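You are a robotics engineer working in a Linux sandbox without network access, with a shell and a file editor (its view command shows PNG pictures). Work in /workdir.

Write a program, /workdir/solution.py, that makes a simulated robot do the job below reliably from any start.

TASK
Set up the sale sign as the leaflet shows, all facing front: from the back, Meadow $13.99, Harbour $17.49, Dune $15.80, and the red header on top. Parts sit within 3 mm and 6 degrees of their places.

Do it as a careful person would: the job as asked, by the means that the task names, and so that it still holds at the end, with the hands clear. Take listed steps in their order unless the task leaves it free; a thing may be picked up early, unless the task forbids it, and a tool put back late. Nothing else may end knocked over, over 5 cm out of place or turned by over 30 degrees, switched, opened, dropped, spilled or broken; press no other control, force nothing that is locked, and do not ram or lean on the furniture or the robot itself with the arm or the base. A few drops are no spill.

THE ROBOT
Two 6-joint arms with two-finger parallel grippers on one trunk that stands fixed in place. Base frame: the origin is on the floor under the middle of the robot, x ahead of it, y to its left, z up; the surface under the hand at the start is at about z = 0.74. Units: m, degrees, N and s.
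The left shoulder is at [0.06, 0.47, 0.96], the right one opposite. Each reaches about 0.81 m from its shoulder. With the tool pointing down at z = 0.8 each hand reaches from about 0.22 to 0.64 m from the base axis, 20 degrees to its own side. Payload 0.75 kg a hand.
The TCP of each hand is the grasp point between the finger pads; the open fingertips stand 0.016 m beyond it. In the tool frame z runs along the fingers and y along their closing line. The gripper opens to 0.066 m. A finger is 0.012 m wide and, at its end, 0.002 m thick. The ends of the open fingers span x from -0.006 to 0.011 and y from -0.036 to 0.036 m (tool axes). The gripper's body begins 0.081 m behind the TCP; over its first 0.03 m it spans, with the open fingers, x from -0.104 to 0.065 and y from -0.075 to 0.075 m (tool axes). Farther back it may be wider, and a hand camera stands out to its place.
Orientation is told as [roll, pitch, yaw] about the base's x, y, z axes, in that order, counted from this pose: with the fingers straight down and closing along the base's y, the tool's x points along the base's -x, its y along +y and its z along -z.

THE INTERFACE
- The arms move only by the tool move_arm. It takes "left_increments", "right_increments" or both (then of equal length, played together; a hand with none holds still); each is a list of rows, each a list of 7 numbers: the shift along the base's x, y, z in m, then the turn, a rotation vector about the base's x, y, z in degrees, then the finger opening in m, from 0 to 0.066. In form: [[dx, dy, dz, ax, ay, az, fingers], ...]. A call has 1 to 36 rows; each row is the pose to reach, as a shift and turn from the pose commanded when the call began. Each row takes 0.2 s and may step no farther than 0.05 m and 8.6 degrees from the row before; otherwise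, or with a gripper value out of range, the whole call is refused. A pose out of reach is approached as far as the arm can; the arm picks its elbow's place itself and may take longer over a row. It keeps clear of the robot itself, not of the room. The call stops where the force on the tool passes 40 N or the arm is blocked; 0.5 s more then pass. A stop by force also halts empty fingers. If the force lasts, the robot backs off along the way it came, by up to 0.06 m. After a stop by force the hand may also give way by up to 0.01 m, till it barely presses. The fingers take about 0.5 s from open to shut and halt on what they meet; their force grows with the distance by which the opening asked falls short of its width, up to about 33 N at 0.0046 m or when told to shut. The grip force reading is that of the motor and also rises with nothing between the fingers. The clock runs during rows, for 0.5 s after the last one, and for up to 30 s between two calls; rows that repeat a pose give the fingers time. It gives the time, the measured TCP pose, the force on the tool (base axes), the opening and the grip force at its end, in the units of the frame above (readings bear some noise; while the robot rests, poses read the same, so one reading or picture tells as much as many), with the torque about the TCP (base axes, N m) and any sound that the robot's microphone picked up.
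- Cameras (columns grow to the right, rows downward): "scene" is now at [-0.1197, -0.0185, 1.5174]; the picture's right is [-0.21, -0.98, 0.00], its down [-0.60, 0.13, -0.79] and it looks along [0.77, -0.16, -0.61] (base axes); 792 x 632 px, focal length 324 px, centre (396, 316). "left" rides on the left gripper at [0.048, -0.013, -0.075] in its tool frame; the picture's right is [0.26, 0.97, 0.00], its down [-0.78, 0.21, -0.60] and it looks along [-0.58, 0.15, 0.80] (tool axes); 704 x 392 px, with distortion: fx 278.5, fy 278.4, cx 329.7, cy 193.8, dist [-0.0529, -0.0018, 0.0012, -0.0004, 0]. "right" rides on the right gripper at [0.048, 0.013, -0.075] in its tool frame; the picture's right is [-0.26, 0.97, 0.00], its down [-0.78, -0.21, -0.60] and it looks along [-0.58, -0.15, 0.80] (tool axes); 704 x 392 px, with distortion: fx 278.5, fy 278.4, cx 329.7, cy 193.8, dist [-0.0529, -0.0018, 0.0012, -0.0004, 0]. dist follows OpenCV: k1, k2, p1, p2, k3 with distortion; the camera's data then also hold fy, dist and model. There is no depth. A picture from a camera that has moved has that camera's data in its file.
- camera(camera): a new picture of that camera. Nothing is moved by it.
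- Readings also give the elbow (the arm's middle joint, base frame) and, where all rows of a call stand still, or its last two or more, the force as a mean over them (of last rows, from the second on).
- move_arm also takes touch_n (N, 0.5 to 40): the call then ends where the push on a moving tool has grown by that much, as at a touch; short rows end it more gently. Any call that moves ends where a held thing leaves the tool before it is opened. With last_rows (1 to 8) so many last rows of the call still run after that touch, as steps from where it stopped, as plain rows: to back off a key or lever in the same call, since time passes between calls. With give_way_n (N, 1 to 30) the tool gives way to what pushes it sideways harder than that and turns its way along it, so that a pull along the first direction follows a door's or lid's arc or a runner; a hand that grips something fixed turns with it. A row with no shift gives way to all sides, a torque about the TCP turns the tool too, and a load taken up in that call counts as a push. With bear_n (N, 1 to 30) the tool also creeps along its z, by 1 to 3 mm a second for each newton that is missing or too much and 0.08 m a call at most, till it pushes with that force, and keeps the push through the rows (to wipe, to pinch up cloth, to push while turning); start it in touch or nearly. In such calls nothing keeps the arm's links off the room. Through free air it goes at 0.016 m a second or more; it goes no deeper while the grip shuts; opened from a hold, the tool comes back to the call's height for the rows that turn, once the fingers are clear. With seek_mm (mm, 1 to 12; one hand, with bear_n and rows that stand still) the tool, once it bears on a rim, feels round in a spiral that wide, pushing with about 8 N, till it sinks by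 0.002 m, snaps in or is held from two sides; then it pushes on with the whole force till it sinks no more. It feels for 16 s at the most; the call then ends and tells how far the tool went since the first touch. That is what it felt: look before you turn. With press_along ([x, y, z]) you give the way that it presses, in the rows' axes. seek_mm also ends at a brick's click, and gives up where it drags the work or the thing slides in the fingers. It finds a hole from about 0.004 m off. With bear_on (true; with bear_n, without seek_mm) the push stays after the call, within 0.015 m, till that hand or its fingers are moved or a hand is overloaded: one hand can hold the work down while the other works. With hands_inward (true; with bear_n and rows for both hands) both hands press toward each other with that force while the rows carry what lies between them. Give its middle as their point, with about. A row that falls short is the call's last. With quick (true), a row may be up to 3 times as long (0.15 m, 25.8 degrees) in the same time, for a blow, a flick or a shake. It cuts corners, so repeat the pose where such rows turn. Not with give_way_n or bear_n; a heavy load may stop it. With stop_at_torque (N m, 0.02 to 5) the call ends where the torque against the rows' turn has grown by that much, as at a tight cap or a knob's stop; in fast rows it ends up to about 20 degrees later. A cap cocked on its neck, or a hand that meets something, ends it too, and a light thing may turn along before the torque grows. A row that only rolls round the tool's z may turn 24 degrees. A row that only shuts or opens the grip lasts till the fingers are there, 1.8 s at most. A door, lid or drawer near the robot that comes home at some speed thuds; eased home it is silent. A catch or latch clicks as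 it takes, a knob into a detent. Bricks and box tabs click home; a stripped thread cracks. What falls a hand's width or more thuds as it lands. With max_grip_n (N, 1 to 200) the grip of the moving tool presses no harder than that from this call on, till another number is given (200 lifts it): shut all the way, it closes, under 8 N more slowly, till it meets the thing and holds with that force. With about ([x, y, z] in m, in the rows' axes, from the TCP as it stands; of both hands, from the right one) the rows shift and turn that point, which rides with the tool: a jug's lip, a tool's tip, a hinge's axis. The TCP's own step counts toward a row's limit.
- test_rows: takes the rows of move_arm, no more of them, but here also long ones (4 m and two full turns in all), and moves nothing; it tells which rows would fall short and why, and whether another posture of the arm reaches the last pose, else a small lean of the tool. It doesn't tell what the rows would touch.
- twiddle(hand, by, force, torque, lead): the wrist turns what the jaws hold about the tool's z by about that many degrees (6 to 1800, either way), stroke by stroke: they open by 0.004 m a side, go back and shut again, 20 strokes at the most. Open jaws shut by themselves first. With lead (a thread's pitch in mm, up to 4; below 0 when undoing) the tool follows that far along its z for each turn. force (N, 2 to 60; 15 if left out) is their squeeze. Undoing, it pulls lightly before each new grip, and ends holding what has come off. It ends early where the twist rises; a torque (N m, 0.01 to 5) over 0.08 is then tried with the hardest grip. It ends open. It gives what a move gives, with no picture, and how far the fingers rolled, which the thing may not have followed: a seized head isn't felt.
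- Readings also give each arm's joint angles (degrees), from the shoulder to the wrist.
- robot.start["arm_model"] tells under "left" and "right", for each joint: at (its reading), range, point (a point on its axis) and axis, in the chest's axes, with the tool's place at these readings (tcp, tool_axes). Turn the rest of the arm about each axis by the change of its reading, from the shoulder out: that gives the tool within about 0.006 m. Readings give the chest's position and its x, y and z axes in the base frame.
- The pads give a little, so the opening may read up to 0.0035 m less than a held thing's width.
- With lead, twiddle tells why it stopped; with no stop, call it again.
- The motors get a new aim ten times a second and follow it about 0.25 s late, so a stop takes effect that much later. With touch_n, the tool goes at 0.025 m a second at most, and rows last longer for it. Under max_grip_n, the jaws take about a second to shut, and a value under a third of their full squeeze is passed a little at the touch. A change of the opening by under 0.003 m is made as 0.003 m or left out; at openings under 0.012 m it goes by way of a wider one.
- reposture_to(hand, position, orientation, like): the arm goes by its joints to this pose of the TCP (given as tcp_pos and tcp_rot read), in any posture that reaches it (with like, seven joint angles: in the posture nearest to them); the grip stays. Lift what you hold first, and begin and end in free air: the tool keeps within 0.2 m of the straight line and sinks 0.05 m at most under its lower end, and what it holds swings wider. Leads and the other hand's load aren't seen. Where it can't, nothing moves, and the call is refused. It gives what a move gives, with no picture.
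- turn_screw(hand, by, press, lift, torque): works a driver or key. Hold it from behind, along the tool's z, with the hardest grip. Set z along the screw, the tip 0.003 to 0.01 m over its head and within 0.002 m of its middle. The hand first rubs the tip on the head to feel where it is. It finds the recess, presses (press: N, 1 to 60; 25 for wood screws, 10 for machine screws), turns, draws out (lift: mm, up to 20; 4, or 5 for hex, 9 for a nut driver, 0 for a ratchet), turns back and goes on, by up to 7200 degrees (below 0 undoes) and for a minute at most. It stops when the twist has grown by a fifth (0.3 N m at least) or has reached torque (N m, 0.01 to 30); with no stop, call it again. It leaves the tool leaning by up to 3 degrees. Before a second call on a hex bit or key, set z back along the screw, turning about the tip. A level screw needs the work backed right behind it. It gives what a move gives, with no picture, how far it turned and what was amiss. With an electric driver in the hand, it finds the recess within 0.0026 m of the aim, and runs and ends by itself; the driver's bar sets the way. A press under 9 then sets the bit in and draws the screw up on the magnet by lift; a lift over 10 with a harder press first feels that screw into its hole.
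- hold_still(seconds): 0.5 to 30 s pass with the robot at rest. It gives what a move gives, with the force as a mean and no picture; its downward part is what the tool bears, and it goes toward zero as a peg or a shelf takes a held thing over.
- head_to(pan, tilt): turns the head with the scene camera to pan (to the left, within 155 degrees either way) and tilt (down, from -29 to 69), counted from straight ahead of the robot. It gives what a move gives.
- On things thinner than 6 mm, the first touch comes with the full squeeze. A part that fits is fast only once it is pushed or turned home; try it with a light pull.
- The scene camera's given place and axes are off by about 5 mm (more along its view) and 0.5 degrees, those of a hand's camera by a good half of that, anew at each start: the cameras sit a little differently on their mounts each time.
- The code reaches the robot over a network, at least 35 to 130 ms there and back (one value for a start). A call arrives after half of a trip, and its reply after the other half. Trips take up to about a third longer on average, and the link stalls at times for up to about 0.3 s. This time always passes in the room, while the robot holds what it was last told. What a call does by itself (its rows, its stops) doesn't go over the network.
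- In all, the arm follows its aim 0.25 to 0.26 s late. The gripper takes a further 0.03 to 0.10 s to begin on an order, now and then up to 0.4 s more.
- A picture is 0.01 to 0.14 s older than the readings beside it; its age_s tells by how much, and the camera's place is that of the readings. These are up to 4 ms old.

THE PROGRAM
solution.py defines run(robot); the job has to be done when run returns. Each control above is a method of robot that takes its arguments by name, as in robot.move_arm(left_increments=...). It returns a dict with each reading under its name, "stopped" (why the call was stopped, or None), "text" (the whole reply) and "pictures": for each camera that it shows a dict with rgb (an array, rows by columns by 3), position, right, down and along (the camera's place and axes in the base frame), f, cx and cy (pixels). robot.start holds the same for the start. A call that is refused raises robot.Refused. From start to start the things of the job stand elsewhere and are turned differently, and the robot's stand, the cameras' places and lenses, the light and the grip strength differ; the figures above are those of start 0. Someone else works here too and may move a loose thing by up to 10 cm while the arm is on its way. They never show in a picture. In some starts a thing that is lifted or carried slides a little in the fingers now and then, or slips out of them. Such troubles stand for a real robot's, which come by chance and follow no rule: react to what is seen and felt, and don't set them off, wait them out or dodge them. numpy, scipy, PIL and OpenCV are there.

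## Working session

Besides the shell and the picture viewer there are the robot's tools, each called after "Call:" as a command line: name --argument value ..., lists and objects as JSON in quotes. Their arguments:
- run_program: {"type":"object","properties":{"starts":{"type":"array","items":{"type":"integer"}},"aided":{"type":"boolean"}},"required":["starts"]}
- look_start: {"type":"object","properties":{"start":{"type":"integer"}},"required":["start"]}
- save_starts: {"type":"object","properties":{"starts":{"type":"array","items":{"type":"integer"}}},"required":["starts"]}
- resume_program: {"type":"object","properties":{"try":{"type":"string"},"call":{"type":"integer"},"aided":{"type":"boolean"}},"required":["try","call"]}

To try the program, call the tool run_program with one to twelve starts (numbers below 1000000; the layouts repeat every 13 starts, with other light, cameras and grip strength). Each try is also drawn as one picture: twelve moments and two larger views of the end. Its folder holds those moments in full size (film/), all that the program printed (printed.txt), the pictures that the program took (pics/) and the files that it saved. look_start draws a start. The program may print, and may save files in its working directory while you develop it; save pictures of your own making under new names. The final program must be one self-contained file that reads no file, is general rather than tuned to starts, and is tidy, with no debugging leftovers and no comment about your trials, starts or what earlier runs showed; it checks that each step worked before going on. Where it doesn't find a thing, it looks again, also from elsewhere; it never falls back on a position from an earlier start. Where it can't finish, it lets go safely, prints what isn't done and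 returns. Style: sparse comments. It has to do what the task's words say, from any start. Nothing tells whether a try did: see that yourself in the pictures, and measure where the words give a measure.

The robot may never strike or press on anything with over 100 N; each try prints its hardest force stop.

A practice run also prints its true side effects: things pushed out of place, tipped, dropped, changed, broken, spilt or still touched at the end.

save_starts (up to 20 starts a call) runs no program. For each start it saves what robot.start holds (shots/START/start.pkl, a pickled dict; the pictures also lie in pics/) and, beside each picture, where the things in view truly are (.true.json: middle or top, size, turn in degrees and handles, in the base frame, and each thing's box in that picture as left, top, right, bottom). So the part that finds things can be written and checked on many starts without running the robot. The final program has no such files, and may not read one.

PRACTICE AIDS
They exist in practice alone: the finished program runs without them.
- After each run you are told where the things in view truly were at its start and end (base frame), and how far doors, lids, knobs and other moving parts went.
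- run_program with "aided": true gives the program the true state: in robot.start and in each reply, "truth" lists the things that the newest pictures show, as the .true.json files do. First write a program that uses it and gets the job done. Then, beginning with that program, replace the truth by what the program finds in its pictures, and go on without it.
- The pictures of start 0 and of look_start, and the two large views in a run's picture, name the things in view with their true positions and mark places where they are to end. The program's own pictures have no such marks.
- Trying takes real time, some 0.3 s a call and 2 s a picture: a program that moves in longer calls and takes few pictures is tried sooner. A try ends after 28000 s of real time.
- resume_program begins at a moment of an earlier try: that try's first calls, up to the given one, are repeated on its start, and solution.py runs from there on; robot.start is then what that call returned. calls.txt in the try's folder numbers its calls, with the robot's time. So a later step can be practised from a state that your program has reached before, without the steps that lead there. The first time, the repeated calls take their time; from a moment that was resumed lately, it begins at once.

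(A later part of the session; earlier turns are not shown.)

```bash
cd /workdir; cat src/h_plan.py
```

```text
# ---------------------------------------------------------------- planning

RELAY_COST, TURN_COST = 1.2, 10
OTHER_FACES = [turn(axis, a * DEG) for axis, a in ((0, 90), (0, -90), (1, 90), (1, -90), (1, 180))]
UNSEEN_PARTS = pose((0.5, 0, TABLE_Z)), np.array([1, 1, 0.026])
SPOTS = grid(np.arange(0.27, 0.56, 0.035), np.arange(-0.42, 0.5, 0.035), [TABLE_Z])


class Seat:
    """A part's place on the stand. A lean is a pair of angles: to the front, and to the side of the arm."""

    def __init__(self, name, x, y, top):
        self.name, self.half, self.resurveyed = name, MODELS[name].half, False
        self.pose = pose((x, y, top - self.depth + self.half[2]))

    def corner(self, side):
        return self.half * [-1, side, -1]

    def entry(self, side, lean, back, across, height):
        """The leaning part with its lowest corner so many mm from its place, and above the rim."""
        corner = self.corner(side)
        R = rot(0, -side * lean[1]) @ rot(1, -lean[0])
        shift = np.array([back, -side * across, height]) * MM + self.depth * UP
        return self.pose @ pose(corner + shift, R) @ pose(-corner)

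    def offset(self, M, side):
        """Back, across and height in mm, as for entry(), of that bottom corner of a part at M."""
        x, y, z = apply(inv(self.pose) @ M, self.corner(side)) - self.corner(side)
        return np.array([x, -side * y, z - self.depth]) / MM


class Pocket(Seat):
    depth = deepest = POCKET_DEPTH
    leans = np.array([[0, 0], [0, 4], [3, 7], [4, 11], [5, 15], [6, 18]]) * DEG

    def __init__(self, name, row, column):
        super().__init__(name, STEP_X[row] + POCKET_X, POCKET_Y[column], STEP_Z[row])
        self.row, self.label = row, f"{name} in the {('front', 'middle', 'back')[row]} row"
        self.entering = np.array([12, 12 if name in DIGITS else 5]) * DEG
        self.lean_costs = self.leans.sum(1) / (11 * DEG if name in DIGITS else 7 * DEG)

    def stroke(self, entering, lean):
        back, across = 8 * np.tan(lean) - [1.5, 2]
        return [(entering, 3.5, 3.5, -4.5), (entering, -1, min(across, -1), -5.5), (lean, back, across, -10)]

    def entered(self, M, side, tries):
        offset = self.offset(M, side)
        return offset[2] < -2 and norm(offset[:2]) < 4.5

    def nearest(self, M):
        return self.pose


class Slot(Seat):
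    label, depth, deepest = "the header", SLOT_DEPTH, 4 * MM
    entering, leans = np.array([8, 2.2]) * DEG, grid(range(8, 20), [0]) * DEG
    lean_costs = (leans[:, 0] - 10 * DEG) / (3 * DEG)

    def __init__(self):
        super().__init__("header", SLOT_X, 0, STEP_Z[3])

    def stroke(self, entering, lean):
        return [(entering, 3.5, 3.5, -3), (entering, -1.5, 3.5, -4.5), (entering, -1, -5.5, -4.5), (lean, -1, -4, -5.5)]

    def entered(self, M, side, tries):
        """Whether the header is over the slot. After a few tries, an end that is still on the rim is left for later."""
        (back, across, height), far = self.offset(M, side), self.offset(M, -side)
        play = 2.1 if tries < 2 else 6
        return -9 < height < 1.5 and -2.8 < back < 1 and abs(far[0]) < 3.2 and abs(across + 1.1) < play

    def nearest(self, M):
        """The pose nearest to M within the slot's play."""
        pivot = (self.depth / 2 - self.half[2]) * UP
        return self.pose @ pose(pivot, rot(1, np.clip(np.arcsin(M[0, 2]), -4.5 * DEG, 4.5 * DEG))) @ pose(-pivot)


def room(points, boxes):
    """The least distance of each set of points from the table and the boxes, at most 3 cm."""
    sets = points.reshape(-1, *points.shape[-2:])
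    least = np.minimum(sets[..., 2].min(1) - TABLE_Z, 0.03)
    index = np.repeat(np.arange(len(sets)), sets.shape[1])
    P = sets.reshape(-1, 3)
    low = P[:, 2] < TABLE_Z + 0.14
    groups = (P, index), (P[low], index[low])
    for M, half in boxes:
        extent = np.abs(M[:3, :3]) @ half + 0.03
        Q, which = groups[int(M[2, 3] + extent[2] < TABLE_Z + 0.14)]
        near = (np.abs(Q[:, 0] - M[0, 3]) < extent[0]) & (np.abs(Q[:, 1] - M[1, 3]) < extent[1])
        np.minimum.at(least, which[near], (np.abs((Q[near] - M[:3, 3]) @ M[:3, :3]) - half).max(1))
    return least.reshape(points.shape[:-2])


def strain(arm, T):
    """How ill a tool pose suits an arm; infinite where it can't take it."""
    q, reach = arm.readings_for(T), wrist_reach(arm.hand, T)
    cost = (0.4 * (np.maximum(reach - 0.55, 0) / 0.05) ** 2 + (np.maximum(q[..., 1] - 61 * DEG, 0) / (8 * DEG)) ** 2
            + 0.06 * (q[..., 3] ** 2 + q[..., 5] ** 2) + 2 * np.maximum(30 * DEG - q[..., 4], 0))
    able = (((q > LIMITS[0]) & (q < LIMITS[1])).all(-1) & (reach < REACH) & (wrist_radius(arm.hand, T) > 0.23)
            & (wrist(arm.hand, T)[..., 0] > TRUNK_ROOM) & (arm.side * T[..., 1, 3] > -0.24))
    return np.where(able, cost, np.inf)


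def crowding(T, opening, boxes, finger_room=1.5 * MM):
    """A cost for how near the hand comes to other things at the poses T[..., k]; infinite where it would touch."""
    tips = room(apply(T, np.concatenate(fingers(FINGER, opening))), boxes).min(-1) - finger_room
    body = room(apply(T, BODY), boxes).min(-1) - 5 * MM
    cost = np.maximum(1 - tips / (4 * MM), 0) ** 2 + np.maximum(1 - body / (14 * MM), 0) ** 2
    return np.where((tips > 0) & (body > 0), cost, np.inf)


def hovering(T, share=1.0):
    return shifted(T @ pose((0, 0, -0.045 * share)), 0.02 * share * UP)


def opening_for(width):
    return np.minimum(width + 14 * MM, OPEN)


class Grips:
    """Ways to hold a part that lies on a given face: the tool in its frame when taking it, and once it is squared."""

    def __init__(self, half, face=np.eye(4), askew=False):
        rows, thin = [], half.min() < 0.01
        skews = np.array([0] if not askew else np.r_[-36:0:4, 4:37:4] if thin else [-20, -10, 10, 20]) * DEG
        for quarter in range(4):
            frame = face @ turn(2, quarter * np.pi / 2)
            hx, hy, hz = np.abs(frame[:3, :3].T @ half)
            alongs = [0, -4] if hx < 0.02 else [0, -18, 18] if hx < 0.03 else [0, -45, 45, -86, 86]
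            tilt, depth, along, skew = grid(np.arange(-60, 61, 6) * DEG, np.array([23] if thin else [7, 10, 13]) * MM,
                                            np.array(alongs) * MM, skews).T
            pads = np.c_[along - 3 * MM * np.sin(tilt), 0 * along, hz - depth]
            held = frame @ tool_pose(pads, tilt)
            taken = held @ pose(PAD, rot(0, skew)) @ pose(-PAD) if thin else frame @ tool_pose(pads, tilt, skew)
            width = 2 * hy * np.cos(skew) + 0.01 * thin + (0.04 if thin else 0.01) * np.abs(np.sin(skew))
            cost = (0.6 * tilt ** 2 + 0.3 * np.maximum(-tilt, 0) + 40 * (depth.max() - depth)
                    + (2 if thin else 15) * np.abs(along))
            free = (np.abs(apply(held, BODY)) - half).max(2).min(1) > 6 * MM
            if thin:
                free &= (along <= 0) & (tilt < 31 * DEG)
            rows.append([column[free & (hy < 0.03)] for column in (taken, held, width, cost, 5 * np.abs(skew))])
        self.taken, self.held, self.widths, self.costs, self.skew_costs = map(np.concatenate, zip(*rows))
        # These lean half way to a face that is nearer to the top, so that the part can be turned onto it.
        self.raising = np.abs(self.held[:, 2, 2] + 0.707 * (2 * face[2, 2] + 1)) < 0.13


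def stage_costs(arm, T, openings, boxes, alive=True, finger_room=1.5 * MM):
    """Strain and crowding for each grip's poses T[grip, k]."""
    costs = np.where(alive, strain(arm, T).max(1), np.inf)
    for opening in np.unique(openings):
        chosen = np.isfinite(costs) & (openings == opening)
        if chosen.any():
            costs[chosen] += crowding(T[chosen], opening, boxes, finger_room)
    return costs


class Planner:
    def __init__(self, world):
        self.world = world

    def table_costs(self, arm, thing, T, widths):
        """The cost of taking the part with the tool at each pose."""
        stages = np.stack([T, hovering(T, 0.3), hovering(T, 0.6), hovering(T), shifted(T, 0.04 * UP)], 1)
        return stage_costs(arm, stages, opening_for(widths), self.world.boxes(thing))

    def fits(self, arm, thing, stages, opening):
        """Whether the arm can take these poses at the part without touching anything else."""
        return np.isfinite(strain(arm, stages).max() + crowding(stages, opening, self.world.boxes(thing), 0))

    def seat_costs(self, arm, thing, seat, grips):
        """The cost of seating the part with each grip, and the lean with which it is then let go."""
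        boxes = [(M, half - 3 * MM * (half.max() < 0.03)) for M, half in self.world.boxes(thing)]
        openings = 2 * (np.abs(grips[:, :3, 1]) @ seat.half).round(3) + 3 * MM
        least, leans = np.full(len(grips), np.inf), np.zeros((len(grips), 2))
        for lean, cost in zip(seat.leans, seat.lean_costs):
            entering = np.maximum(lean, seat.entering)
            stages = np.array([seat.entry(arm.side, entering, 4, 4, 22), seat.entry(arm.side, entering, 3, 3, -3),
                               seat.entry(arm.side, lean, 0, 0, -seat.deepest / MM)])
            T = self.world.stand @ stages @ grips[:, None]
            cost = cost + stage_costs(arm, T, openings, boxes, least > cost + 0.3, 0.5 * MM)
            leans[cost < least] = lean
            least = np.minimum(least, cost)
        return least, leans

    def free_poses(self, thing, face=np.eye(4)):
        """Poses on the table with room around them, for the part lying on that face."""
        half = thing.model.half @ np.abs(face[:3, :3])
        poses = np.concatenate([pose(SPOTS + half[2] * UP, rot(2, yaw * DEG)) for yaw in range(-180, 180, 20)])
        outline = apply(poses, box_points(-half * [1, 1, 0] / MM, half * [1, 1, 0] / MM, 30) + (0.025 - half[2]) * UP)
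        on_table = ((outline[..., 0] > 0.25) & (np.abs(outline[..., 1]) < 0.46)).all(1)
        return poses[on_table & (room(outline, self.world.boxes(thing)) > 0.024)] @ inv(face)

    def places(self, thing, seat):
        """Free poses for the part, each with the cost of getting it from there to its seat, if it has one."""
        if seat is None:
            level = self.free_poses(thing, resting(thing.pose))
            hanging = self.free_poses(thing, pose(R=thing.in_tool[:3, :3].T @ DOWN))
            return np.r_[level, hanging], np.r_[np.zeros(len(level)), np.full(len(hanging), TURN_COST)]
        grips = Grips(thing.model.half)
        costs = [self.seat_costs(arm, thing, seat, grips.held)[0] + 2 * grips.costs for arm in self.world.arms]
        poses, onward = self.onward_costs(thing, np.eye(4), grips, costs)
        if thing.model.bare:
            onward = np.minimum(onward, TURN_COST / 2)
            for face in OTHER_FACES:
                grips = Grips(thing.model.half, face)
                costs = np.where(grips.raising, grips.costs + TURN_COST * (1 - face[2, 2]), np.inf)
                more_poses, more_onward = self.onward_costs(thing, face, grips, [costs, costs])
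                poses, onward = np.r_[poses, more_poses], np.r_[onward, more_onward]
        return poses[np.isfinite(onward)], onward[np.isfinite(onward)]

    def onward_costs(self, thing, face, grips, costs_by_arm):
        """Free poses on one face, and the least cost of taking the part from each with grips that cost so much."""
        poses, boxes = self.free_poses(thing, face), self.world.boxes(thing)
        onward = np.full(len(poses), np.inf)
        for arm, costs in zip(self.world.arms, costs_by_arm):
            for i in np.argsort(costs)[:8]:
                if np.isfinite(costs[i]):
                    T = poses @ grips.held[i]
                    total = costs[i] + strain(arm, np.stack([T, hovering(T)], 1)).max(1)
                    better = total < np.minimum(onward, total.min() + 0.8)
                    if better.any():
                        total[better] += crowding(T[better, None], opening_for(grips.widths[i]), boxes)
                        onward = np.where(better, np.minimum(onward, total), onward)
        return poses, onward

    def best_place(self, arm, thing, grip, width, places):
        """The least cost of putting the part down with this grip, and where; None if it can't be done."""
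        T = places[0] @ grip
        clear = (T[:, 2, :3] @ BODY_CORNERS.T).min(1) + T[:, 2, 3] > TABLE_Z + 8 * MM
        T, poses, onward = (column[clear] for column in (T, *places))
        distance = norm(poses[:, :3, 3] - thing.pose[:3, 3], axis=1)
        costs = onward + strain(arm, np.stack([T, hovering(T)], 1)).max(1) + 0.3 * distance
        order = np.argsort(costs)[:min(np.isfinite(costs).sum(), 200)]
        for some in (order[i:i + 25] for i in range(0, len(order), 25)):
            stages = np.stack([T[some], hovering(T[some], 0.4)], 1)
            total = costs[some] + crowding(stages, opening_for(width), self.world.boxes(thing))
            if np.isfinite(total.min()):
                return total.min(), poses[some[total.argmin()]]
        return np.inf, None

    def choose(self, thing, seat, places):
        """The best way to take a part: cost, arm, grip, width, and whether it goes straight to the seat."""
        M, plans = levelled(thing.pose), [(np.inf, None, None, None, False)]
        for askew in (False, True):
            grips = Grips(thing.model.half, resting(M), askew)
            for arm in self.world.arms:
                taking = grips.costs + grips.skew_costs + self.table_costs(arm, thing, M @ grips.taken, grips.widths)
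                able = np.flatnonzero(np.isfinite(taking))
                if seat and len(able) and not thing.model.bare:
                    costs = (taking + grips.costs)[able] + self.seat_costs(arm, thing, seat, grips.held[able])[0]
                    i = able[costs.argmin()]
                    plans.append((costs.min(), arm, grips.taken[i], grips.widths[i], True))
                able = able[np.argsort(taking[able])]
                for i in np.r_[able[:10], able[grips.raising[able]][:16]]:
                    onward, _ = self.best_place(arm, thing, grips.held[i], grips.widths[i], places)
                    plans.append((taking[i] + RELAY_COST + onward, arm, grips.taken[i], grips.widths[i], False))
            best = min(plans, key=lambda plan: plan[0])
            if best[0] < places[1].min(initial=np.inf) + 3:
                break
        return best

    def route(self, arm, goal):
        """Tool poses from where the arm is to the goal, by way of points high enough to clear everything."""
        points = np.concatenate([BODY, *fingers(FINGER, max(arm.gap, arm.opening))])
        if arm.held:
            half = arm.held.model.half / MM
            points = np.r_[points, apply(arm.held.in_tool, box_points(-half, half, 13))]
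        boxes, ends = self.world.boxes(arm.held) + [UNSEEN_PARTS], np.array([arm.pose, goal])
        inwards = unit((SHOULDER[arm.hand] - ends[:, :3, 3]) * [1, 1, 0])
        at_ends = np.minimum(room(apply(ends, points), boxes) - 2 * MM, 18 * MM)
        best, least = None, np.inf
        for floor, back in grid((0, 0.1, 0.125, 0.155, 0.19, 0.24), (0, 0.04, 0.1, -0.05)):
            vias = shifted(ends, back * inwards + np.maximum(TABLE_Z + floor - ends[:, 2, 3], 0)[:, None] * UP)
            vias = shifted(vias, inwards * np.maximum(wrist_reach(arm.hand, vias) - REACH, 0)[:, None])
            vias = shifted(vias, -inwards * np.maximum(0.235 - wrist_radius(arm.hand, vias), 0)[:, None])
            vias = shifted(vias, -FRONT * np.maximum(TRUNK_ROOM - wrist(arm.hand, vias)[:, :1], 0))
            path = joint_path(arm.hand, np.array([ends[0], *vias, ends[1]]))
            away = norm(path[:, None, :3, 3] - ends[:, :3, 3], axis=2)
            wanted = np.minimum((at_ends + 0.3 * away).min(1), 18 * MM)
            cost = 100 * np.maximum(wanted - room(apply(path, points), boxes), 0).max() + 0.1 * (floor + abs(back))
            if cost < least:
                best, least = path, cost
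            if cost <= 0.1 * (floor + abs(back)):
                break
        return best

    def view_of(self, pics, thing):
        """The arm and the tool pose from which a part is seen best from the front."""
        best, p = (np.inf, None, None), thing.pose[:3, 3]
        outline = apply(thing.pose, thing.model.corners() * np.array([1, 0.7, 0.4])[:, None, None]).reshape(-1, 3)
        for arm in self.world.arms:
            back, height, tilt, yaw = grid(np.arange(0, 0.21, 0.025), [0.06, 0.09, 0.12],
                                           np.arange(6, 55, 12) * DEG, np.arange(-30, 31, 15) * DEG).T
            yaw = yaw + np.arctan2(*(p - SHOULDER[arm.hand])[1::-1]) / 2
            T = tool_pose(p - back[:, None] * rot(2, yaw)[..., 0] + height[:, None] * UP, tilt, yaw)
            local = apply(inv(T @ arm.mount), outline)
            share = sample(pics[arm].inner(), pics[arm].project(local)).mean(1)
            costs = strain(arm, T) + 6 * norm(local.mean(1), axis=1) + 5 * (1 - share) + 1 - np.cos(yaw)
            for i in np.argsort(costs)[:20]:
                cost = costs[i] + crowding(T[i, None], OPEN, self.world.boxes(), 0.02)
                best = min(best, (cost, arm, T[i]), key=lambda view: view[0])
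        return best[1:]

    def next_view(self, pics, interest):
        """The arm and the tool pose from which most of the cells of interest can be seen."""
        best = (0, None, None)
        for arm in self.world.arms:
            pads = grid(np.arange(0.28, 0.68, 0.055), np.arange(-0.62, 0.65, 0.06), [TABLE_Z + RNG.uniform(0.12, 0.15)])
            azimuth = np.arctan2(pads[:, 1] - SHOULDER[arm.hand][1], pads[:, 0] - SHOULDER[arm.hand][0])
            T = np.concatenate([tool_pose(pads, tilt * DEG, azimuth * share)
                                for tilt in (0, 18) for share in (0.2, 0.8)])
            T = T[strain(arm, T) < 0.6]
            distance = norm(T[:, :3, 3] - arm.pose[:3, 3], axis=1)
            gains = in_view(pics[arm], T @ arm.mount, CELLS) @ interest / (1 + distance)
            for i in np.argsort(-gains)[:40]:
                if gains[i] > best[0] and crowding(T[i, None], OPEN, self.world.boxes(), 0.02) < 0.01:
                    best = (gains[i], arm, T[i])
        return best[1:]


def joint_path(hand, poses):
    """Tool poses along straight lines in joint space, slow at the ends of each."""
    path, q = [], joints(hand, poses)
    for a, b in zip(q, q[1:]):
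        probe = forward(hand, np.linspace(a, b, 9))
        steps = max(norm(np.diff(probe[:, :3, 3], axis=0), axis=1).max() / 0.04,
                    angle_between(probe[:-1], probe[1:]).max() / (7 * DEG))
        if steps > 0.005:
            t = np.linspace(0, 1, int(np.ceil(8 * steps * 1.25)) + 2)[1:, None]
            path.append(forward(hand, a + (b - a) * (t - 0.04 * np.sin(2 * np.pi * t))))
    return np.concatenate(path + [poses[-1:]])
```

```bash
cd /workdir; cat src/f_arm.py; cat src/e_parts.py; cat dev.py full.py sm.py
```

```text
# ---------------------------------------------------------------- an arm

OPEN = 0.066
PAD = np.array([4.9, 0, 13]) * MM
LIMITS = np.array([[-85, -95, -69, -165, 12, -165], [85, 69, 70, 165, 120, 165]]) * DEG
REACH, TRUNK_ROOM = 0.602, 0.135
MIDDLE_POSTURE = np.array([0, 0.6, -0.2, 0, 1, 0])


class Mishap(Exception):
    """A move was stopped, or a thing is not where it should be."""


def box_points(low, high, step=16):
    axes = [np.linspace(a, b, int(np.ceil((b - a) / step)) + 1) for a, b in zip(low, high)]
    P = grid(*axes)
    return P[((P == low) | (P == high)).any(1)] * MM


# The hand without its fingers, in the tool frame: rail, camera, second camera, wrist.
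BODY = np.concatenate([box_points((-30, -75, -115), (30, 75, -81)), box_points((38, -21, -90), (65, 21, -69)),
                       box_points((-112, -22, -150), (-30, 22, -94)), box_points((-35, -30, -230), (35, 30, -110), 24)])
BODY_CORNERS = BODY[ConvexHull(BODY).vertices]
FINGER = np.concatenate([BLADE[:4] + t * (BLADE[4:] - BLADE[:4]) for t in (0, 0.1, 0.2, 0.35, 0.5, 0.75)] + [ROOT])


def tool_pose(p, tilt=0, yaw=0):
    """The tool's pose with its pads at p, pointing down, then tilted away from the robot and turned."""
    return pose(p, rot(2, yaw) @ rot(1, -np.asarray(tilt)) @ DOWN) @ pose(-PAD)


def corrected(hand, q, errors):
    """The tool's true pose at these readings. errors: the joints' offsets and gains, and a shift of the tool."""
    return forward(hand, q + errors[..., :6] + errors[..., 6:12] * (q - MIDDLE_POSTURE)) @ pose(errors[..., 12:])


def squared(in_tool):
    """How a part sits in the hand once the closing fingers have aligned it."""
    axes = np.r_[in_tool[:3, :3].T, -in_tool[:3, :3].T]
    R = Rotation.align_vectors([LEFT], [axes[axes[:, 1].argmax()]])[0].as_matrix()
    M = pose(PAD, R) @ pose(-PAD) @ in_tool
    return shifted(M, -M[1, 3] * LEFT)


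class Arm:
    def __init__(self, robot, hand):
        self.robot, self.hand = robot, hand
        self.side = 1 if hand == "left" else -1
        self.errors = np.zeros(15)
        self.held = None
        self.note(robot.start)
        self.opening = OPEN
        self.aim = self.resting_aim()
        self.nominal_mount = self.mount = inv(forward(hand, self.q)) @ Picture(robot.start["pictures"][hand]).cam

    def note(self, reply):
        angles = Rotation.from_euler("xyz", reply[self.hand + "_tcp_rot"], degrees=True)
        self.q = joints(self.hand, pose(reply[self.hand + "_tcp_pos"], angles.as_matrix() @ DOWN))
        self.gap = reply[self.hand + "_finger_gap"]

    @property
    def pose(self):
        return corrected(self.hand, self.q, self.errors)

    def resting_aim(self):
        return forward(self.hand, self.q - np.mean(dead_band(self.q), 0))

    def readings_for(self, T):
        q = joints(self.hand, T @ pose(-self.errors[12:]))
        return (q - self.errors[:6] + self.errors[6:12] * MIDDLE_POSTURE) / (1 + self.errors[6:12])

    def send(self, aims, **options):
        """Play absolute aims as rows."""
        for i in range(0, len(aims), 36):
            part = np.array(aims[i:i + 36])
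            turns = Rotation.from_matrix(part[:, :3, :3] @ self.aim[:3, :3].T).as_rotvec(degrees=True)
            rows = np.c_[part[:, :3, 3] - self.aim[:3, 3], turns, np.full(len(part), self.opening)]
            try:
                reply = self.robot.move_arm(**{self.hand + "_increments": rows.tolist()}, **options)
            except self.robot.Refused as refusal:
                raise Mishap(f"a move of the {self.hand} arm was refused: {refusal}")
            self.note(reply)
            self.aim = part[-1]
            if reply["stopped"] or "out of reach" in reply["text"]:
                self.aim = self.resting_aim()
                self.restate_aim()
                raise Mishap(reply["stopped"] or f"the {self.hand} arm can't go that way")

    def follow(self, path):
        """Move through true poses, leading each joint by what its friction and load will hold it back."""
        q, aims = self.q, [self.aim]
        lag = q - joints(self.hand, self.aim)
        for i, goal in enumerate(self.readings_for(np.array(path))):
            goal = np.clip(goal, *(LIMITS + np.array([[-4, -4, -4, -4, -4, -4], [4, 0.8, 4, 4, 4, 4]]) * DEG))
            forwards, backwards = dead_band(goal)
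            if i == 0 and len(path) < 3:
                forwards, backwards = np.minimum(forwards, lag), np.maximum(backwards, lag)
            change = (np.where(goal > q, forwards, backwards) - lag) * np.minimum(np.abs(goal - q) / (0.12 * DEG), 1)
            if abs(change[1]) > 0.8 * DEG:
                aims += list(between(aims[-1], forward(self.hand, q - lag - 0.85 * change), 0.048, 8.4 * DEG))
            q, lag = goal, lag + change
            aims += list(between(aims[-1], forward(self.hand, q - lag), 0.048, 8.4 * DEG))
        self.send(aims[1:] + aims[-1:])

    def line(self, *poses, step=0.012):
        self.follow(np.concatenate([between(A, B, step, 4 * DEG) for A, B in zip((self.pose,) + poses, poses)]))

    def miss(self, T):
        return norm(apply(self.pose, PAD) - apply(T, PAD))

    def settle(self, T, tolerance):
        for _ in range(2):
            if self.miss(T) > tolerance or angle_between(self.pose, T) > DEG:
                self.line(T)

    def relax(self):
        """Stop pressing on what the tool touches."""
        lag = np.clip(self.q - joints(self.hand, self.aim), *dead_band(self.q))
        self.send(list(between(self.aim, forward(self.hand, self.q - lag), 0.02)))

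    def set_opening(self, opening, **options):
        self.opening = float(np.clip(opening, 0, OPEN))
        self.send([self.aim], **options)

    def grip(self, thing):
        self.set_opening(0, max_grip_n=200)
        thing.place(self, squared(inv(self.pose) @ thing.pose))
        self.held, thing.handled = thing, True

    def release(self, opening):
        self.held.place(self, self.held.in_tool)
        self.held = None
        self.set_opening(opening)

    def restate_aim(self):
        """Tell the robot an absolute aim where the arm is, so that errors of the increments don't add up."""
        aim = self.resting_aim()
        angles = Rotation.from_matrix(aim[:3, :3] @ DOWN).as_euler("xyz", degrees=True)
        try:
            reply = self.robot.reposture_to(hand=self.hand, position=aim[:3, 3].tolist(), orientation=angles.tolist())
        except self.robot.Refused:
            return
        self.note(reply)
        self.aim = aim

    def picture(self, sides=(1, -1)):
        pic = Picture(self.robot.camera(camera=self.hand)["pictures"][self.hand])
        pic.cam = self.pose @ self.mount
        self.hide_fingers(pic, sides)
        return pic

    def hide_fingers(self, pic, sides):
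        for hull in fingers(BLADE, self.gap, sides) + fingers(ROOT, self.gap, sides):
            pic.hide(apply(inv(self.mount), hull))

    def find_mount(self):
        """Fit the camera's place on the hand to the outline of the open fingers."""
        pic = self.picture(sides=())
        K, model = inv(self.nominal_mount), Fingertips(self.gap)
        fits = [track(pic, model, K @ pose(shift), moved_cov(spread(3, 0.1), K), reaches=(8, 5, 3, 2, 2), anchor=K)
                for shift in grid(*[range(-6, 7, 4)] * 3) * MM]
        best = max(fits, key=lambda fit: fit.support)
        if best.support > 0.75:
            self.mount = inv(best.K)
        return best.support > 0.75

ROWS = [(2, "meadow", "1399"), (1, "harbour", "1749"), (0, "dune", "1580")]
WANTED = [name for _, block, price in ROWS for name in (block, *price)]
DIGITS = [name for name in PRINTS if name.isdigit()]
BLOCKS = ["meadow", "harbour", "dune"]
PART_HEIGHT = 28 * MM
HOLDER_FLOOR = 6 * MM
BEVEL = 1.1 * MM
GRAZING = 0.2
FACES = Rotation.create_group("O").as_matrix()
UNDERLINE = rectangle(-9.8 * MM, 0, 0, 0.75 * MM, 7.95 * MM)


def resting(M):
    """The turn from a part's frame to the one of its 24 frames that is most nearly upright."""
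    return pose(R=FACES[np.argmax((M[:3, :3] @ FACES)[:, 2, 2] + 1e-6 * np.trace(FACES, axis1=1, axis2=2))])


def levelled(M, noise=3.5 * DEG):
    """A measured pose without its tilt, if that is small enough to be noise."""
    face = resting(M)
    return pose(M[:3, 3], rot(2, yaw_of(M @ face))) @ inv(face) if tilt_of(M @ face) < noise else M


def bitmap(name):
    return np.array([[int(c) / 9 for c in row] for row in PRINTS[name].split()], np.float32)


def top_print(digit, P):
    """The darkness of a cube's top at these points."""
    uv = np.stack([7 - P[..., 1] / MM, 10 - P[..., 0] / MM], -1)
    middle = UNDERLINE.mean(0)[:2]
    line = np.clip((UNDERLINE[2, :2] - middle - np.abs(P[..., :2] - middle)) / MM + 0.5, 0, 1)
    return sample(np.pad(bitmap(digit), 1), uv) + 0.8 * line.prod(-1)


def contrast(feature, marked, unmarked):
    marked, unmarked = np.concatenate(marked), np.concatenate(unmarked)
    return feature, np.r_[marked, unmarked], np.r_[np.ones(len(marked)), np.zeros(len(unmarked))]


class Part(Model):
    """A box with its origin in its middle, x to its back and z to its top. A bare one leaves out the prints."""
    coarsest = 4

    def __init__(self, name, bare=False):
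        super().__init__()
        self.name, self.bare = name, bare
        self.half = np.array([13, 13, 14] if name in DIGITS else [13, 28, 14] if name in BLOCKS else [3, 100, 35]) * MM
        if bare:
            self.half = np.where(self.half < 0.02, 13.5 * MM, self.half)
        axes, r = np.eye(3), self.half - BEVEL
        for k, a, b in itertools.product(range(3), (1, -1), (1, -1)):
            u, v = a * axes[k - 1], b * axes[k - 2]
            self.add_line((u + v - axes[k]) * r, (u + v + axes[k]) * r, (u, v), min(r[k] / 2.5, max(2 * MM, r[k] / 20)))
        self.rim = len(self.edge)
        self.symmetries = FACES[np.isclose(np.abs(FACES) @ self.half, self.half).all(1)]
        if bare:
            self.least_likeness, self.least_support, self.play = 0.42, 0.7, 0.5 * MM
        elif name in DIGITS:
            self.least_likeness = 0.6
            self.print_digit()
        elif name in BLOCKS:
            top, front = bitmap(name + " top").ravel(), bitmap(name + " front").ravel()
            across = np.arange(25, -26, -2)
            self.add_shade("light", grid(np.arange(11, -12, -2), across, [14]) * MM, -top, UP)
            self.add_shade("light", grid(np.arange(11, -2, -2), across, [-13])[:, ::-1] * MM, -front, FRONT)
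        else:
            self.coarsest, self.least_facing = 8, 0.3
            self.least_likeness, self.least_support, self.clear_margin = 0.65, 0.6, 0.28
            P = grid(np.arange(21.25, -4, -2.5), np.arange(92.5, -93, -2.5), [-3])[:, ::-1] * MM
            self.add_shade("light", P, np.pad(bitmap(name), 2).ravel(), FRONT)

    def print_digit(self):
        def on_front(P):
            return np.c_[np.full(len(P), -self.half[0]), 0.94 * P[:, 1], 0.94 * P[:, 0] + 3.4 * MM]

        fine = cv2.resize(np.pad(bitmap(self.name), 2), None, fx=10, fy=10, interpolation=cv2.INTER_CUBIC)
        for contour in cv2.findContours((fine > 0.48).astype(np.uint8), cv2.RETR_LIST, cv2.CHAIN_APPROX_NONE)[0]:
            column, row = (contour[:, 0].T - 4.5) / 10
            P = np.c_[11 - row, 8 - column, np.full(len(row), 14)] * MM
            for a, b in zip(P[:-8:14], P[8::14]):
                self.add_line(a, b, (UP, UP), 1, 1)
                self.add_line(*on_front(np.array([a, b])), (FRONT, FRONT), 1, 1)
        self.add_outline(UNDERLINE + self.half[2] * UP, UP, 2.6 * MM, 1)
        P = grid(np.arange(-11.3, 12, 1.5), np.arange(-10.5, 11, 1.5), [14]) * MM
        self.add_shade("light", P, -top_print(self.name, P), UP)
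        P = P[P[:, 0] > -8.5 * MM]
        self.add_shade("light", on_front(P), -top_print(self.name, P), FRONT)

    def rounded_edges(self, eye):
        """The way from each rounded edge's axis to where it is seen, and how squarely its two faces meet the eye."""
        ray, sides = unit(eye - self.edge[:self.rim]), self.sides[:self.rim]
        low, high = np.sort(np.einsum("nkj,nj->nk", sides, ray), 1).T
        ridge, out = unit(sides.sum(1)), unit(np.cross(self.along[:self.rim], ray))
        return np.where(low[:, None] < GRAZING, out * np.sign((out * ridge).sum(1))[:, None], ridge), low, high

    def edges_from(self, eye):
        P, keep = super().edges_from(eye)
        out, low, high = self.rounded_edges(eye)
        keep[:self.rim] = (low * high < 0) | (low > GRAZING)
        return np.r_[P[:self.rim] + BEVEL * out, P[self.rim:]], keep

    def shades_from(self, eye):
        """The prints, and the colour on both sides of the outline, but for grazing faces. Failing both, the edges."""
        groups = super().shades_from(eye)
        out, low, high = self.rounded_edges(eye)
        P = self.edge[:self.rim] + BEVEL * out
        out = out * np.clip(norm(eye - P, axis=1, keepdims=True) / 130, 0.6 * MM, 3 * MM)
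        outline = low * high < 0
        if self.name not in DIGITS:
            within = [(P - d * out)[(low < GRAZING) & (high > GRAZING)] for d in (1, 2.6)]
            groups.insert(0, contrast(self.name, within, [(P + d * out)[outline] for d in (1, 2.6)]))
        beside = [(P + d * out)[outline] for d in (-3, 3, 6)]
        return groups or [contrast("edges", [P[outline | (low > GRAZING)]], beside)]

    def corners(self):
        return grid(*np.c_[-self.half, self.half])


class Assembly(Stand):
    """The stand with the parts that sit in it, which are its clearest marks."""

    def __init__(self, seats):
        super().__init__()
        self.play = 0.03 * MM * len(seats)
        self.members = [(MODELS[seat.name], seat.pose[:3, 3]) for seat in seats]
        self.along = np.concatenate([self.along] + [model.along for model, _ in self.members])
        self.sign = np.concatenate([self.sign] + [model.sign for model, _ in self.members])

    def edges_from(self, eye):
        edges = [super().edges_from(eye)]
        for model, p in self.members:
            P, keep = model.edges_from(eye - p)
            edges.append((P + p, keep & (P[:, 2] > -4 * MM)))
        return map(np.concatenate, zip(*edges))


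MODELS = {name: Part(name) for name in DIGITS + BLOCKS + ["header"]}
BARE = {name: Part(name, bare=True) for name in DIGITS + BLOCKS}
STAND = Stand()
DISC = np.array([p for p in grid(range(-12, 13), range(-12, 13)) if norm(p) < 12.4])
DIGIT_TURNS = np.arange(36) * 10 * DEG


def standardised(rows):
    return unit(rows - rows.mean(-1, keepdims=True))


DIGIT_VIEWS = standardised(np.array([[top_print(digit, DISC @ rot(2, a)[:2, :2] * MM) for a in DIGIT_TURNS]
                                     for digit in DIGITS]))


def level_view(pic, height, step=MM, radius=0.33):
    """The picture as seen from above on the surface height(P): points, pixels, and where it is seen well."""
    ticks = np.arange(-radius, radius, step)
    eye = pic.cam[:3, 3]
    P = np.dstack([*np.meshgrid(eye[0] + ticks, eye[1] + ticks, indexing="ij"), np.zeros((len(ticks),) * 2)])
    P[..., 2] = height(P)
    local = apply(inv(pic.cam), P)
    uv = pic.project(local)
    distance = norm(local, axis=2)
    good = ((sample(pic.free, uv) > 0.99) & (distance < radius)
            & (local[..., 2] > 0.45 * distance) & (eye[2] - P[..., 2] > 0.33 * distance))
    return P, uv, good


def digit_guesses(pic, ground):
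    """Rough poses of the upright cubes in a picture, each with its likeliest digits."""
    P, uv, good = level_view(pic, lambda P: ground(P) + PART_HEIGHT)
    grey = sample(pic.grey, uv)
    white = cv2.morphologyEx(grey, cv2.MORPH_CLOSE, np.ones((7, 7)))
    dark = (1 - grey / (white + 1)) * good
    ink = cv2.GaussianBlur(dark * (white > 0.45 * np.percentile(pic.grey, 90)), (0, 0), 4.5)
    peaks = (ink == cv2.dilate(ink, np.ones((13, 13)))) & (ink > 0.08) & (cv2.blur(1. * good, (25, 25)) > 0.85)
    peaks[:20] = peaks[-20:] = peaks[:, :20] = peaks[:, -20:] = False
    shifts, guesses = grid(range(-5, 6), range(-5, 6)).astype(int), []
    for peak in np.argwhere(peaks):
        at = (peak + shifts[:, None] + DISC).astype(int)
        scores = DIGIT_VIEWS @ standardised(dark[at[..., 0], at[..., 1]]).T
        best = np.unravel_index(scores.argmax(), scores.shape)
        if scores[best] > 0.6:
            order = np.argsort(-scores.max((1, 2)))[:3]
            guess = []
            for i in order[scores.max((1, 2))[order] > scores[best] - 0.1]:
                a, s = np.unravel_index(scores[i].argmax(), scores[i].shape)
                middle = P[tuple(peak + shifts[s])] - PART_HEIGHT / 2 * UP
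                guess.append((DIGITS[i], pose(middle, rot(2, DIGIT_TURNS[a]))))
            guesses.append(guess)
    return guesses


def cube_guesses(pic, ground):
    """Rough poses of bright squares at the height of a cube's top."""
    P, uv, good = level_view(pic, lambda P: ground(P) + PART_HEIGHT - MM)
    edges = sample(pic.feature("edges"), uv) * good
    bright = cv2.blur(1. * good * (sample(pic.grey, uv) > 0.5 * np.percentile(pic.grey, 90)), (21, 21)) > 0.7
    scores, turns = [], np.arange(0, 90, 7.5) * DEG
    for a in turns:
        size = np.abs(grid(range(-27, 28), range(-27, 28)) @ rot(2, a)[:2, :2]).max(1).reshape(55, 55)
        rim, beside = 1. * (np.abs(size - 13) < 1.2), 1. * (np.abs(np.abs(size - 13) - 4) < 1.2)
        scores.append(cv2.filter2D(edges, -1, rim / rim.sum() - beside / beside.sum()) * bright)
    score = np.max(scores, 0)
    peaks = np.argwhere((score == cv2.dilate(score, np.ones((9, 9)))) & (score > 0.2))
    return [pose(P[i, j] - (PART_HEIGHT / 2 - MM) * UP, rot(2, turns[np.argmax([s[i, j] for s in scores])]))
            for i, j in sorted(peaks, key=lambda at: -score[tuple(at)])]


def colour_guesses(pic, name, ground):
    """Rough places of the patches that have a part's colour and about its size."""
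    half = MODELS[name].half
    _, _, stats, centres = cv2.connectedComponentsWithStats((pic.feature(name, 1) * pic.free > 0.4).astype(np.uint8))
    places = []
    for area, centre in sorted(zip(stats[1:, 4], map(tuple, centres[1:])), reverse=True)[:4]:
        p = pic.on_level([centre], TABLE_Z + half[2])[0]
        p = pic.on_level([centre], ground(p) + half[2] + (HOLDER_FLOOR if name == "header" else 0))[0]
        size = area * (norm(p - pic.cam[:3, 3]) / pic.f[0]) ** 2 / (4 * half[1] * half[2])
        if 0.15 < size < 3:
            places.append(p)
    return places


class Sighting:
    """A model fitted to a picture: its pose in the base frame, and how well it explains the picture."""

    def __init__(self, pic, model, fit, screens=()):
        self.model, self.fit, self.pose = model, fit, pic.cam @ fit.K
        groups = open_groups(model, inv(fit.K)[:3, 3], screens)
        self.likeness = likeness(pic, groups, fit.K, 0) if groups else 0
        self.score = self.likeness + 0.5 * fit.support
        margin = min(self.likeness - model.least_likeness, fit.support - model.least_support)
        self.good, self.clear = margin > 0, margin > model.clear_margin


import pickle, time as _time, builtins as _b
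_log=open('log.txt','w')
def print(*a,**k):
    _b.print(*a,file=_log,flush=True)
    if str(a[0]).startswith(('Not done','The ','cpu','!','Trouble')): _b.print(*a)
np.set_printoptions(precision=1,suppress=True,linewidth=220)
U=np.r_[[1e3]*3,[1/DEG]*3]; DEV=dict(n=0,calls=0,moves=[],pics=[],verbose=False)
def _wrap(cls,name,after):
    old=getattr(cls,name)
    def new(self,*a,**k):
        r=old(self,*a,**k); after(self,r,*a,**k); return r
    setattr(cls,name,new)
def _draw(pic,model,K,im,col):
    eye=inv(K)[:3,3]; P,facing=model.edges_from(eye); uv=pic.project(apply(K,P))
    for u in uv[~model.hidden(model.edge,eye)&(sample(pic.free,uv)>.9 if col!=(255,0,255) else (uv>0).all(1)&(uv<[703,391]).all(1))&(facing>.1)]: im[int(u[1]+.5),int(u[0]+.5)]=col
def _looked(w,pic,arm,around=True):
    im=(255*(np.clip(pic.rgb[...,::-1],0,255)/255)**.75).astype('u1').copy(); txt=''
    if pic.stand: _draw(pic,STAND,pic.stand.K,im,(0,255,0)); txt+=' S%.2f/%d'%(pic.stand.support,pic.stand.count)
    if arm.held and not pic.held: txt+=" H%s 0.00/0.00 x"%arm.held.name[:3]
    if pic.held:
        _draw(pic,pic.held.model,pic.held.fit.K,im,(255,0,255)); T=inv(arm.held.in_tool)@pose(PAD); y=T[:3,1]; a=np.arctan2(-y[0],y[1]); r=np.arcsin(y[2]); R=rot(0,-r)@rot(2,-a)@T[:3,:3]
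        txt+=' H%s %.2f/%.2f G%s y%.1f r%.1f t%.1f gap%.1f'%(arm.held.name[:3],pic.held.likeness,pic.held.fit.support,T[:3,3]*1e3,a/DEG,r/DEG,np.arctan2(R[0,2],-R[2,2])/DEG,arm.gap*1e3)
    for t in pic.things:
        if t is not arm.held: _draw(pic,t.model,inv(arm.mount)@t.in_tool,im,(0,0,255))
    txt+=' ['+' '.join(t.name[:3]+('?%s%.1f'%(str(t.pose[:3,2].round(1)).replace(' ',''),np.max(t.votes)) if t.model.bare else '') for t in pic.things)+']'
    for t in pic.things:
        if t.name=='header' and t is not arm.held: txt+=' lean%.1f pitch%.1f z%.0f'%(np.arcsin(t.pose[2,0])/DEG,np.arcsin(t.pose[2,1])/DEG,t.pose[2,3]*1e3)
    seat=DEV.get('seat')
    if seat is not None:
        for t in ([arm.held] if arm.held else pic.things):
            o=untwist(inv(w.stand@seat.pose)@t.pose)*U
            if norm(o[:3])<(55 if arm.held else 30) and t.name==seat.name: txt+=' off%s'%o
    cv2.imwrite('L%03d.jpg'%DEV['n'],im[::-1,::-1]); print('L%d c%d %s%s'%(DEV['n'],DEV['calls'],arm.hand[0],txt)); DEV['n']+=1
    DEV['pics'].append(dict(hand=arm.hand,q=arm.q,gap=arm.gap,errors=arm.errors.copy(),mount=arm.mount,call=DEV['calls'],stand=w.stand,held=arm.held and (arm.held.name,arm.held.in_tool),things=[(t.name,t.pose) for t in w.things]))
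_wrap(World,'look',_looked)
_wrap(World,'see_lean',lambda w,r,*a:print('   lean',r[0][:2]/DEG,r[1]))
_follow=Arm.follow
def _f(self,path):
    q0,a0=self.q,self.aim; r=_follow(self,path); e=(apply(self.pose,PAD)-apply(path[-1],PAD))*1e3
    DEV['moves'].append((self.hand,q0,a0,self.readings_for(np.array(path)),self.aim,self.q,self.held and self.held.name))
    if DEV['verbose']: print('    mv %s n%d to %s err %s %.1fdeg q %s'%(self.hand[0],len(path),(path[-1][:3,3]*1e3).round().astype(int),e,angle_between(self.pose,path[-1])/DEG,(self.q/DEG).round().astype(int)))
    return r
Arm.follow=_f
def _say(name):
    old=getattr(Job,name)
    def new(self,*a,**k):
        if name=='advance':
            if DEV.get('seat') is not a[0]: print('=====',a[0].label,'c%d'%DEV['calls'])
            DEV['seat']=a[0]
        else: print('  --',name,'c%d'%DEV['calls'])
        return old(self,*a,**k)
    setattr(Job,name,new)
for _n in('advance','reach','set_down','insert','straighten','view','drop_in','inspect','balance'):
    if hasattr(Job,_n): _say(_n)
class Counted:
    def __init__(s,r):
        s._r=r; s.start=dict(r.start); s.Refused=r.Refused
        if not all(h in s.start.get('pictures',{}) for h in('left','right')):
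            s.start=dict(r.hold_still(seconds=.5)); s.start['pictures']={h:r.camera(camera=h)['pictures'][h] for h in('left','right')}
    def __getattr__(s,n):
        f=getattr(s._r,n)
        def g(**k):
            DEV['calls']+=1; r=f(**k)
            if 'short' in r.get('text','') or 'ound' in r.get('text',''): print('    TEXT',[l for l in r['text'].split('\n') if 'short' in l or 'ound' in l])
            return r
        return g
def dump(job):
    pickle.dump({k:DEV[k] for k in('moves','pics')},open('dev.pkl','wb'))
    for a in job.arms: print(a.hand,'off',a.errors[:6]/DEG,'gain',a.errors[6:12]/DEG,'shift',a.errors[12:]*1e3)
    if job.world.calibration: print('stand',job.world.calibration.x[30:]*[1e3,1e3,1/DEG])
    print(' '.join('%s(%d,%d,%d,%d)'%(t.name[:3],*(t.pose[:3,3]*1e3),yaw_of(t.pose)/DEG) for t in job.world.things))
_run=run
def run(robot):
    old=Job.__init__
    def init(self,r): old(self,r); DEV['job']=self
    Job.__init__=init; t0=_time.process_time()
    try: _run(Counted(robot))
    finally: dump(DEV['job']); print('cpu %.0f'%(_time.process_time()-t0))
import sys,re,glob
for d in sorted(glob.glob('runs/%s_*'%sys.argv[1])):
    out=''; L=open(d+'/log.txt').read().split('\n'); prevG=None; notes=[]
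    for l in L:
        if l.startswith('====='): w=l.split(); out+=' |%s%s'%(w[1][:3] if w[1]!='the' else 'H','' if w[1]=='the' else w[4][0])+'@'+w[-1][1:]+' '
        elif l.startswith('Trouble'): out+='!'; notes.append(l[:110])
        elif l.startswith('  --'): out+={'reach':'T','straighten':'S','inspect':' ?','set_down':'s','insert':'I','drop_in':'d','view':'V','balance':'B','nudge':'N'}.get(l.split()[1],'?'); prevG=None if 'reach' in l else prevG
        elif l.startswith('L'):
            m=re.search(r' H(\w+) (\S+)/(\S+) G\[(.*?)\] y(\S+) r(\S+) t(\S+)',l)
            out+='.'
            if m:
                G=[float(x) for x in m[4].split()]+[float(m[7])]
                if float(m[2])<(.6 if m[1].isdigit() else .5) or float(m[3])<.66: out=out[:-1]+'x'
                if prevG and (max(abs(a-b) for a,b in zip(G[:3],prevG))>2.5 or abs(G[3]-prevG[3])>4): notes.append('%s slip %s->%s'%(l.split()[0],prevG,G))
                prevG=G
        elif 'TEXT' in l or 'stopped' in l or l.startswith('!'): notes.append(l.strip()[:150])
    print(d[5:],out); [print('    ',n) for n in notes[:8]]
```

```bash
cd /workdir; for d in runs/02[2-7]_*; do n=$(grep -n "drop_in" $d/log.txt | tail -1 | cut -d: -f1); if grep -q straighten $d/log.txt; then echo "== $d"; awk '/the header/{f=1} f' $d/log.txt | awk '/drop_in/{f=1} f' | grep -E "drop_in|straighten|lean|inspect" | sed -E 's/ S[0-9.]+\/[0-9]+//; s/\[[^]]*hea[^]]*\]//' | cut -c1-130 | head -14; fi; done
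```

```text
== runs/024_start41
  -- drop_in c547
L156 c553 l  lean4.6 pitch-0.2 z819 off[-0.7 -0.3 -0.7 -0.4 -4.4 -0.4]
  -- straighten c553
L157 c555 l  lean3.8 pitch-0.2 z820 off[-2.4  1.9  1.4 -0.8 -4.1  0.1]
L158 c565 l  lean5.3 pitch0.2 z819 off[-3.2 -1.5 -0.1  0.  -5.2  0.4]
  -- inspect c565
L159 c567 l  lean5.0 pitch0.4 z820 off[-4.  -1.4  0.2  0.3 -4.7  0.7]
L160 c569 l  lean1.3 pitch0.5 z819 off[-3.  -1.6 -0.1  0.4 -1.2  0.6]
L161 c571 l  lean-0.2 pitch0.6 z817 off[-0.2 -1.1 -1.   0.5 -0.   0.1]
L166 c585 l  lean-0.2 pitch0.0 z818
L168 c589 l  lean4.9 pitch0.4 z821
L178 c621 l  lean0.9 pitch-0.4 z820
L184 c637 l  lean4.4 pitch-0.4 z822
  -- inspect c661
== runs/024_start42
  -- drop_in c562
L154 c568 r  lean-3.4 pitch-0.6 z820 off[ 1.   1.8  0.6 -0.5  4.3 -0.8]
  -- straighten c568
L155 c570 r  lean-4.6 pitch-0.7 z822 off[-0.  -3.3  2.8 -0.2  4.5 -0.9]
L156 c581 r  lean0.4 pitch-0.2 z819 off[-0.2  1.  -0.4  0.2 -0.3  0.3]
  -- inspect c581
L157 c583 r  lean0.2 pitch-0.1 z819 off[-0.6 -0.1  0.1  0.2 -0.3  0.4]
L158 c585 r  lean0.1 pitch-0.1 z819 off[-1.   0.8  0.2 -0.   0.3 -0.3]
L159 c587 r  lean0.5 pitch-0.2 z819 off[-0.2  1.2  0.2  0.1 -0.5 -0.1]
L160 c589 r  lean0.4 pitch-0.2 z818 off[-0.5  0.8 -0.4 -0.4 -0.3 -0.3]
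L161 c591 r  lean-0.1 pitch-0.4 z818 off[-0.1  1.1 -0.4 -0.4  0.   0.2]
== runs/024_start43
  -- drop_in c516
L145 c522 r  lean0.5 pitch1.0 z816 off[ 3.8  2.2 -3.1  1.3 -0.6  1.6]
L146 c524 r  lean0.8 pitch1.0 z816 off[ 3.9  2.  -2.9  1.2 -1.   1.8]
  -- straighten c524
L147 c526 r  lean0.5 pitch-0.4 z820 off[-1.1 -1.9  1.7 -0.  -0.6 -0.1]
L148 c536 r  lean0.4 pitch-0.3 z820 off[-1.2 -0.8  0.4 -0.2 -0.5 -0.3]
  -- inspect c536
L149 c538 r  lean0.2 pitch-0.2 z819 off[-0.5 -0.2  0.   0.  -0.3 -0. ]
L150 c540 r  lean0.1 pitch-0.3 z819 off[-0.8  0.1  0.2 -0.4  0.1  0.5]
L151 c542 r  lean-0.3 pitch0.1 z818 off[-0.3  0.4 -0.6 -0.5  0.1 -0.1]
L153 c546 r  lean-0.2 pitch0.4 z817 off[-0.4  0.5 -1.5  0.2  0.   0.1]
== runs/024_start49
  -- drop_in c503
L139 c509 r  lean-2.2 pitch-0.4 z820 off[ 0.1  0.4  0.8 -0.6  2.4 -0.7]
  -- straighten c509
L140 c511 r  lean-2.9 pitch-0.4 z821 off[ 0.3 -2.3  1.5 -0.2  2.9 -0.4]
L141 c521 r  lean0.4 pitch0.0 z820 off[-0.3 -1.  -0.3  0.4 -0.3  0.5]
  -- inspect c521
L142 c523 r  lean0.1 pitch-0.1 z820 off[-0.1  0.4 -0.3  0.1 -0.1  0. ]
L143 c525 r  lean0.0 pitch-0.2 z817 off[-0.4 -0.  -1.1 -0.1 -0.   0.1]
L144 c527 r  lean0.1 pitch-0.3 z818 off[-1.6 -0.4 -0.7 -0.3  0.4  0. ]
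L145 c529 r  lean-0.2 pitch-0.3 z817 off[-0.1  0.3 -0.7 -0.1 -0.   0. ]
L146 c531 r  lean0.2 pitch-0.3 z818 off[-0.7  0.2 -0.8 -0.6 -0.3 -0.2]
== runs/026_start41
  -- drop_in c881
L239 c887 l  lean-3.4 pitch-0.0 z819 off[ 1.8  0.2 -0.1 -0.   3.5  0.1]
  -- straighten c887
L240 c889 l  lean-3.8 pitch0.2 z820 off[0.8 2.3 1.4 0.3 3.7 0.3]
L241 c897 l  lean-1.6 pitch0.5 z821 off[-4.6 -0.8  1.6  0.5  1.6  1.3]
L242 c899 l  lean-0.5 pitch0.8 z822 off[-5.5 -0.7  2.3  0.8  0.6  1.5]
  -- straighten c899
L243 c901 l  lean4.8 pitch0.7 z822 off[-5.3  2.7  2.2  0.7 -4.9  0.3]
L244 c912 l  lean0.4 pitch0.1 z820 off[-1.2 -0.3  0.6  0.1 -0.4  0.4]
  -- inspect c912
L245 c914 l  lean0.5 pitch0.0 z819 off[ 0.3 -1.3 -0.2  0.  -0.5  0.1]
L246 c916 l  lean-0.2 pitch0.2 z818 off[-0.3 -0.7 -0.7  0.2  0.1 -0.2]
== runs/027_start53
  -- drop_in c569
L162 c575 r  lean5.5 pitch0.1 z819 off[-3.1 -0.4 -0.2 -0.1 -4.8  0.1]
  -- straighten c575
L163 c577 r  lean5.3 pitch-0.1 z819 off[-3.8 -2.2  1.2 -0.5 -5.6 -0.2]
L164 c587 r  lean0.8 pitch-0.1 z819 off[-1.   1.6  0.5 -0.3 -0.3 -0.3]
  -- inspect c587
L165 c591 l  lean-0.9 pitch-0.1 z818 off[-0.5  0.5 -0.1  0.2  0.4  0.1]
L166 c595 r  lean0.9 pitch-0.0 z818 off[-0.6  0.9  0.1 -0.1 -0.4 -0. ]
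L167 c597 r  lean0.2 pitch-0.3 z820 off[ 0.1  1.1 -0.1 -0.  -0.1 -0.2]
L168 c599 r  lean-0.8 pitch-0.0 z818 off[ 0.6  0.9 -0.3  0.1  0.9  0. ]
== runs/027_start57
  -- drop_in c551
L148 c557 r  lean-2.9 pitch0.1 z819 off[ 1.2 -0.7  0.   0.2  3.6  0.3]
  -- straighten c557
L149 c559 r  lean-3.2 pitch-0.3 z819 off[ 0.7 -1.5  0.6  0.   3.1 -0.3]
L150 c567 r  lean0.0 pitch-0.1 z820 off[-0.4  0.6 -0.4  0.2  0.2 -0.1]
  -- inspect c567
L151 c569 r  lean0.4 pitch0.2 z819 off[ 0.2  0.6 -0.2 -0.1  0.1 -0. ]
L152 c571 r  lean-0.1 pitch0.2 z818 off[ 0.3  1.  -1.3 -0.1 -0.  -0.4]
L153 c573 r  lean0.2 pitch-0.1 z818 off[-1.5  0.7 -0.5 -0.2  0.5  0.1]
L154 c575 r  lean0.3 pitch-0.2 z819 off[-0.7  1.4  0.1 -0.1 -0.3 -0.9]
L155 c577 r  lean0.1 pitch0.1 z817 off[-0.7  1.4 -1.2  0.   0.2 -0.1]
== runs/027_start59
  -- drop_in c598
L177 c604 r  lean-2.9 pitch-0.4 z820 off[ 1.2 -0.6 -0.1  0.3  2.9  0.1]
  -- straighten c604
L178 c606 r  lean-3.2 pitch-0.4 z822 off[ 0.6 -3.3  2.2 -0.1  3.1 -0.7]
L179 c614 r  lean5.3 pitch-0.3 z821 off[-4.3 -0.9 -0.   0.  -4.9 -0.3]
  -- inspect c614
L180 c616 r  lean4.9 pitch-0.4 z821 off[-4.6 -1.   0.2 -0.1 -4.6 -0.5]
L181 c618 r  lean-0.1 pitch-0.3 z817 off[-0.3  0.  -0.8 -0.  -0.   0. ]
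L182 c620 r  lean5.2 pitch-0.1 z818 off[-4.7 -0.3  0.5 -0.1 -4.7 -0.1]
L183 c622 r  lean0.1 pitch-0.7 z816 off[-0.5  0.2 -1.8 -0.5 -0.1 -0.1]
L184 c624 r  lean0.4 pitch-0.4 z818 off[-0.4  0.1 -1.1 -0.3 -0.1 -1.7]
```

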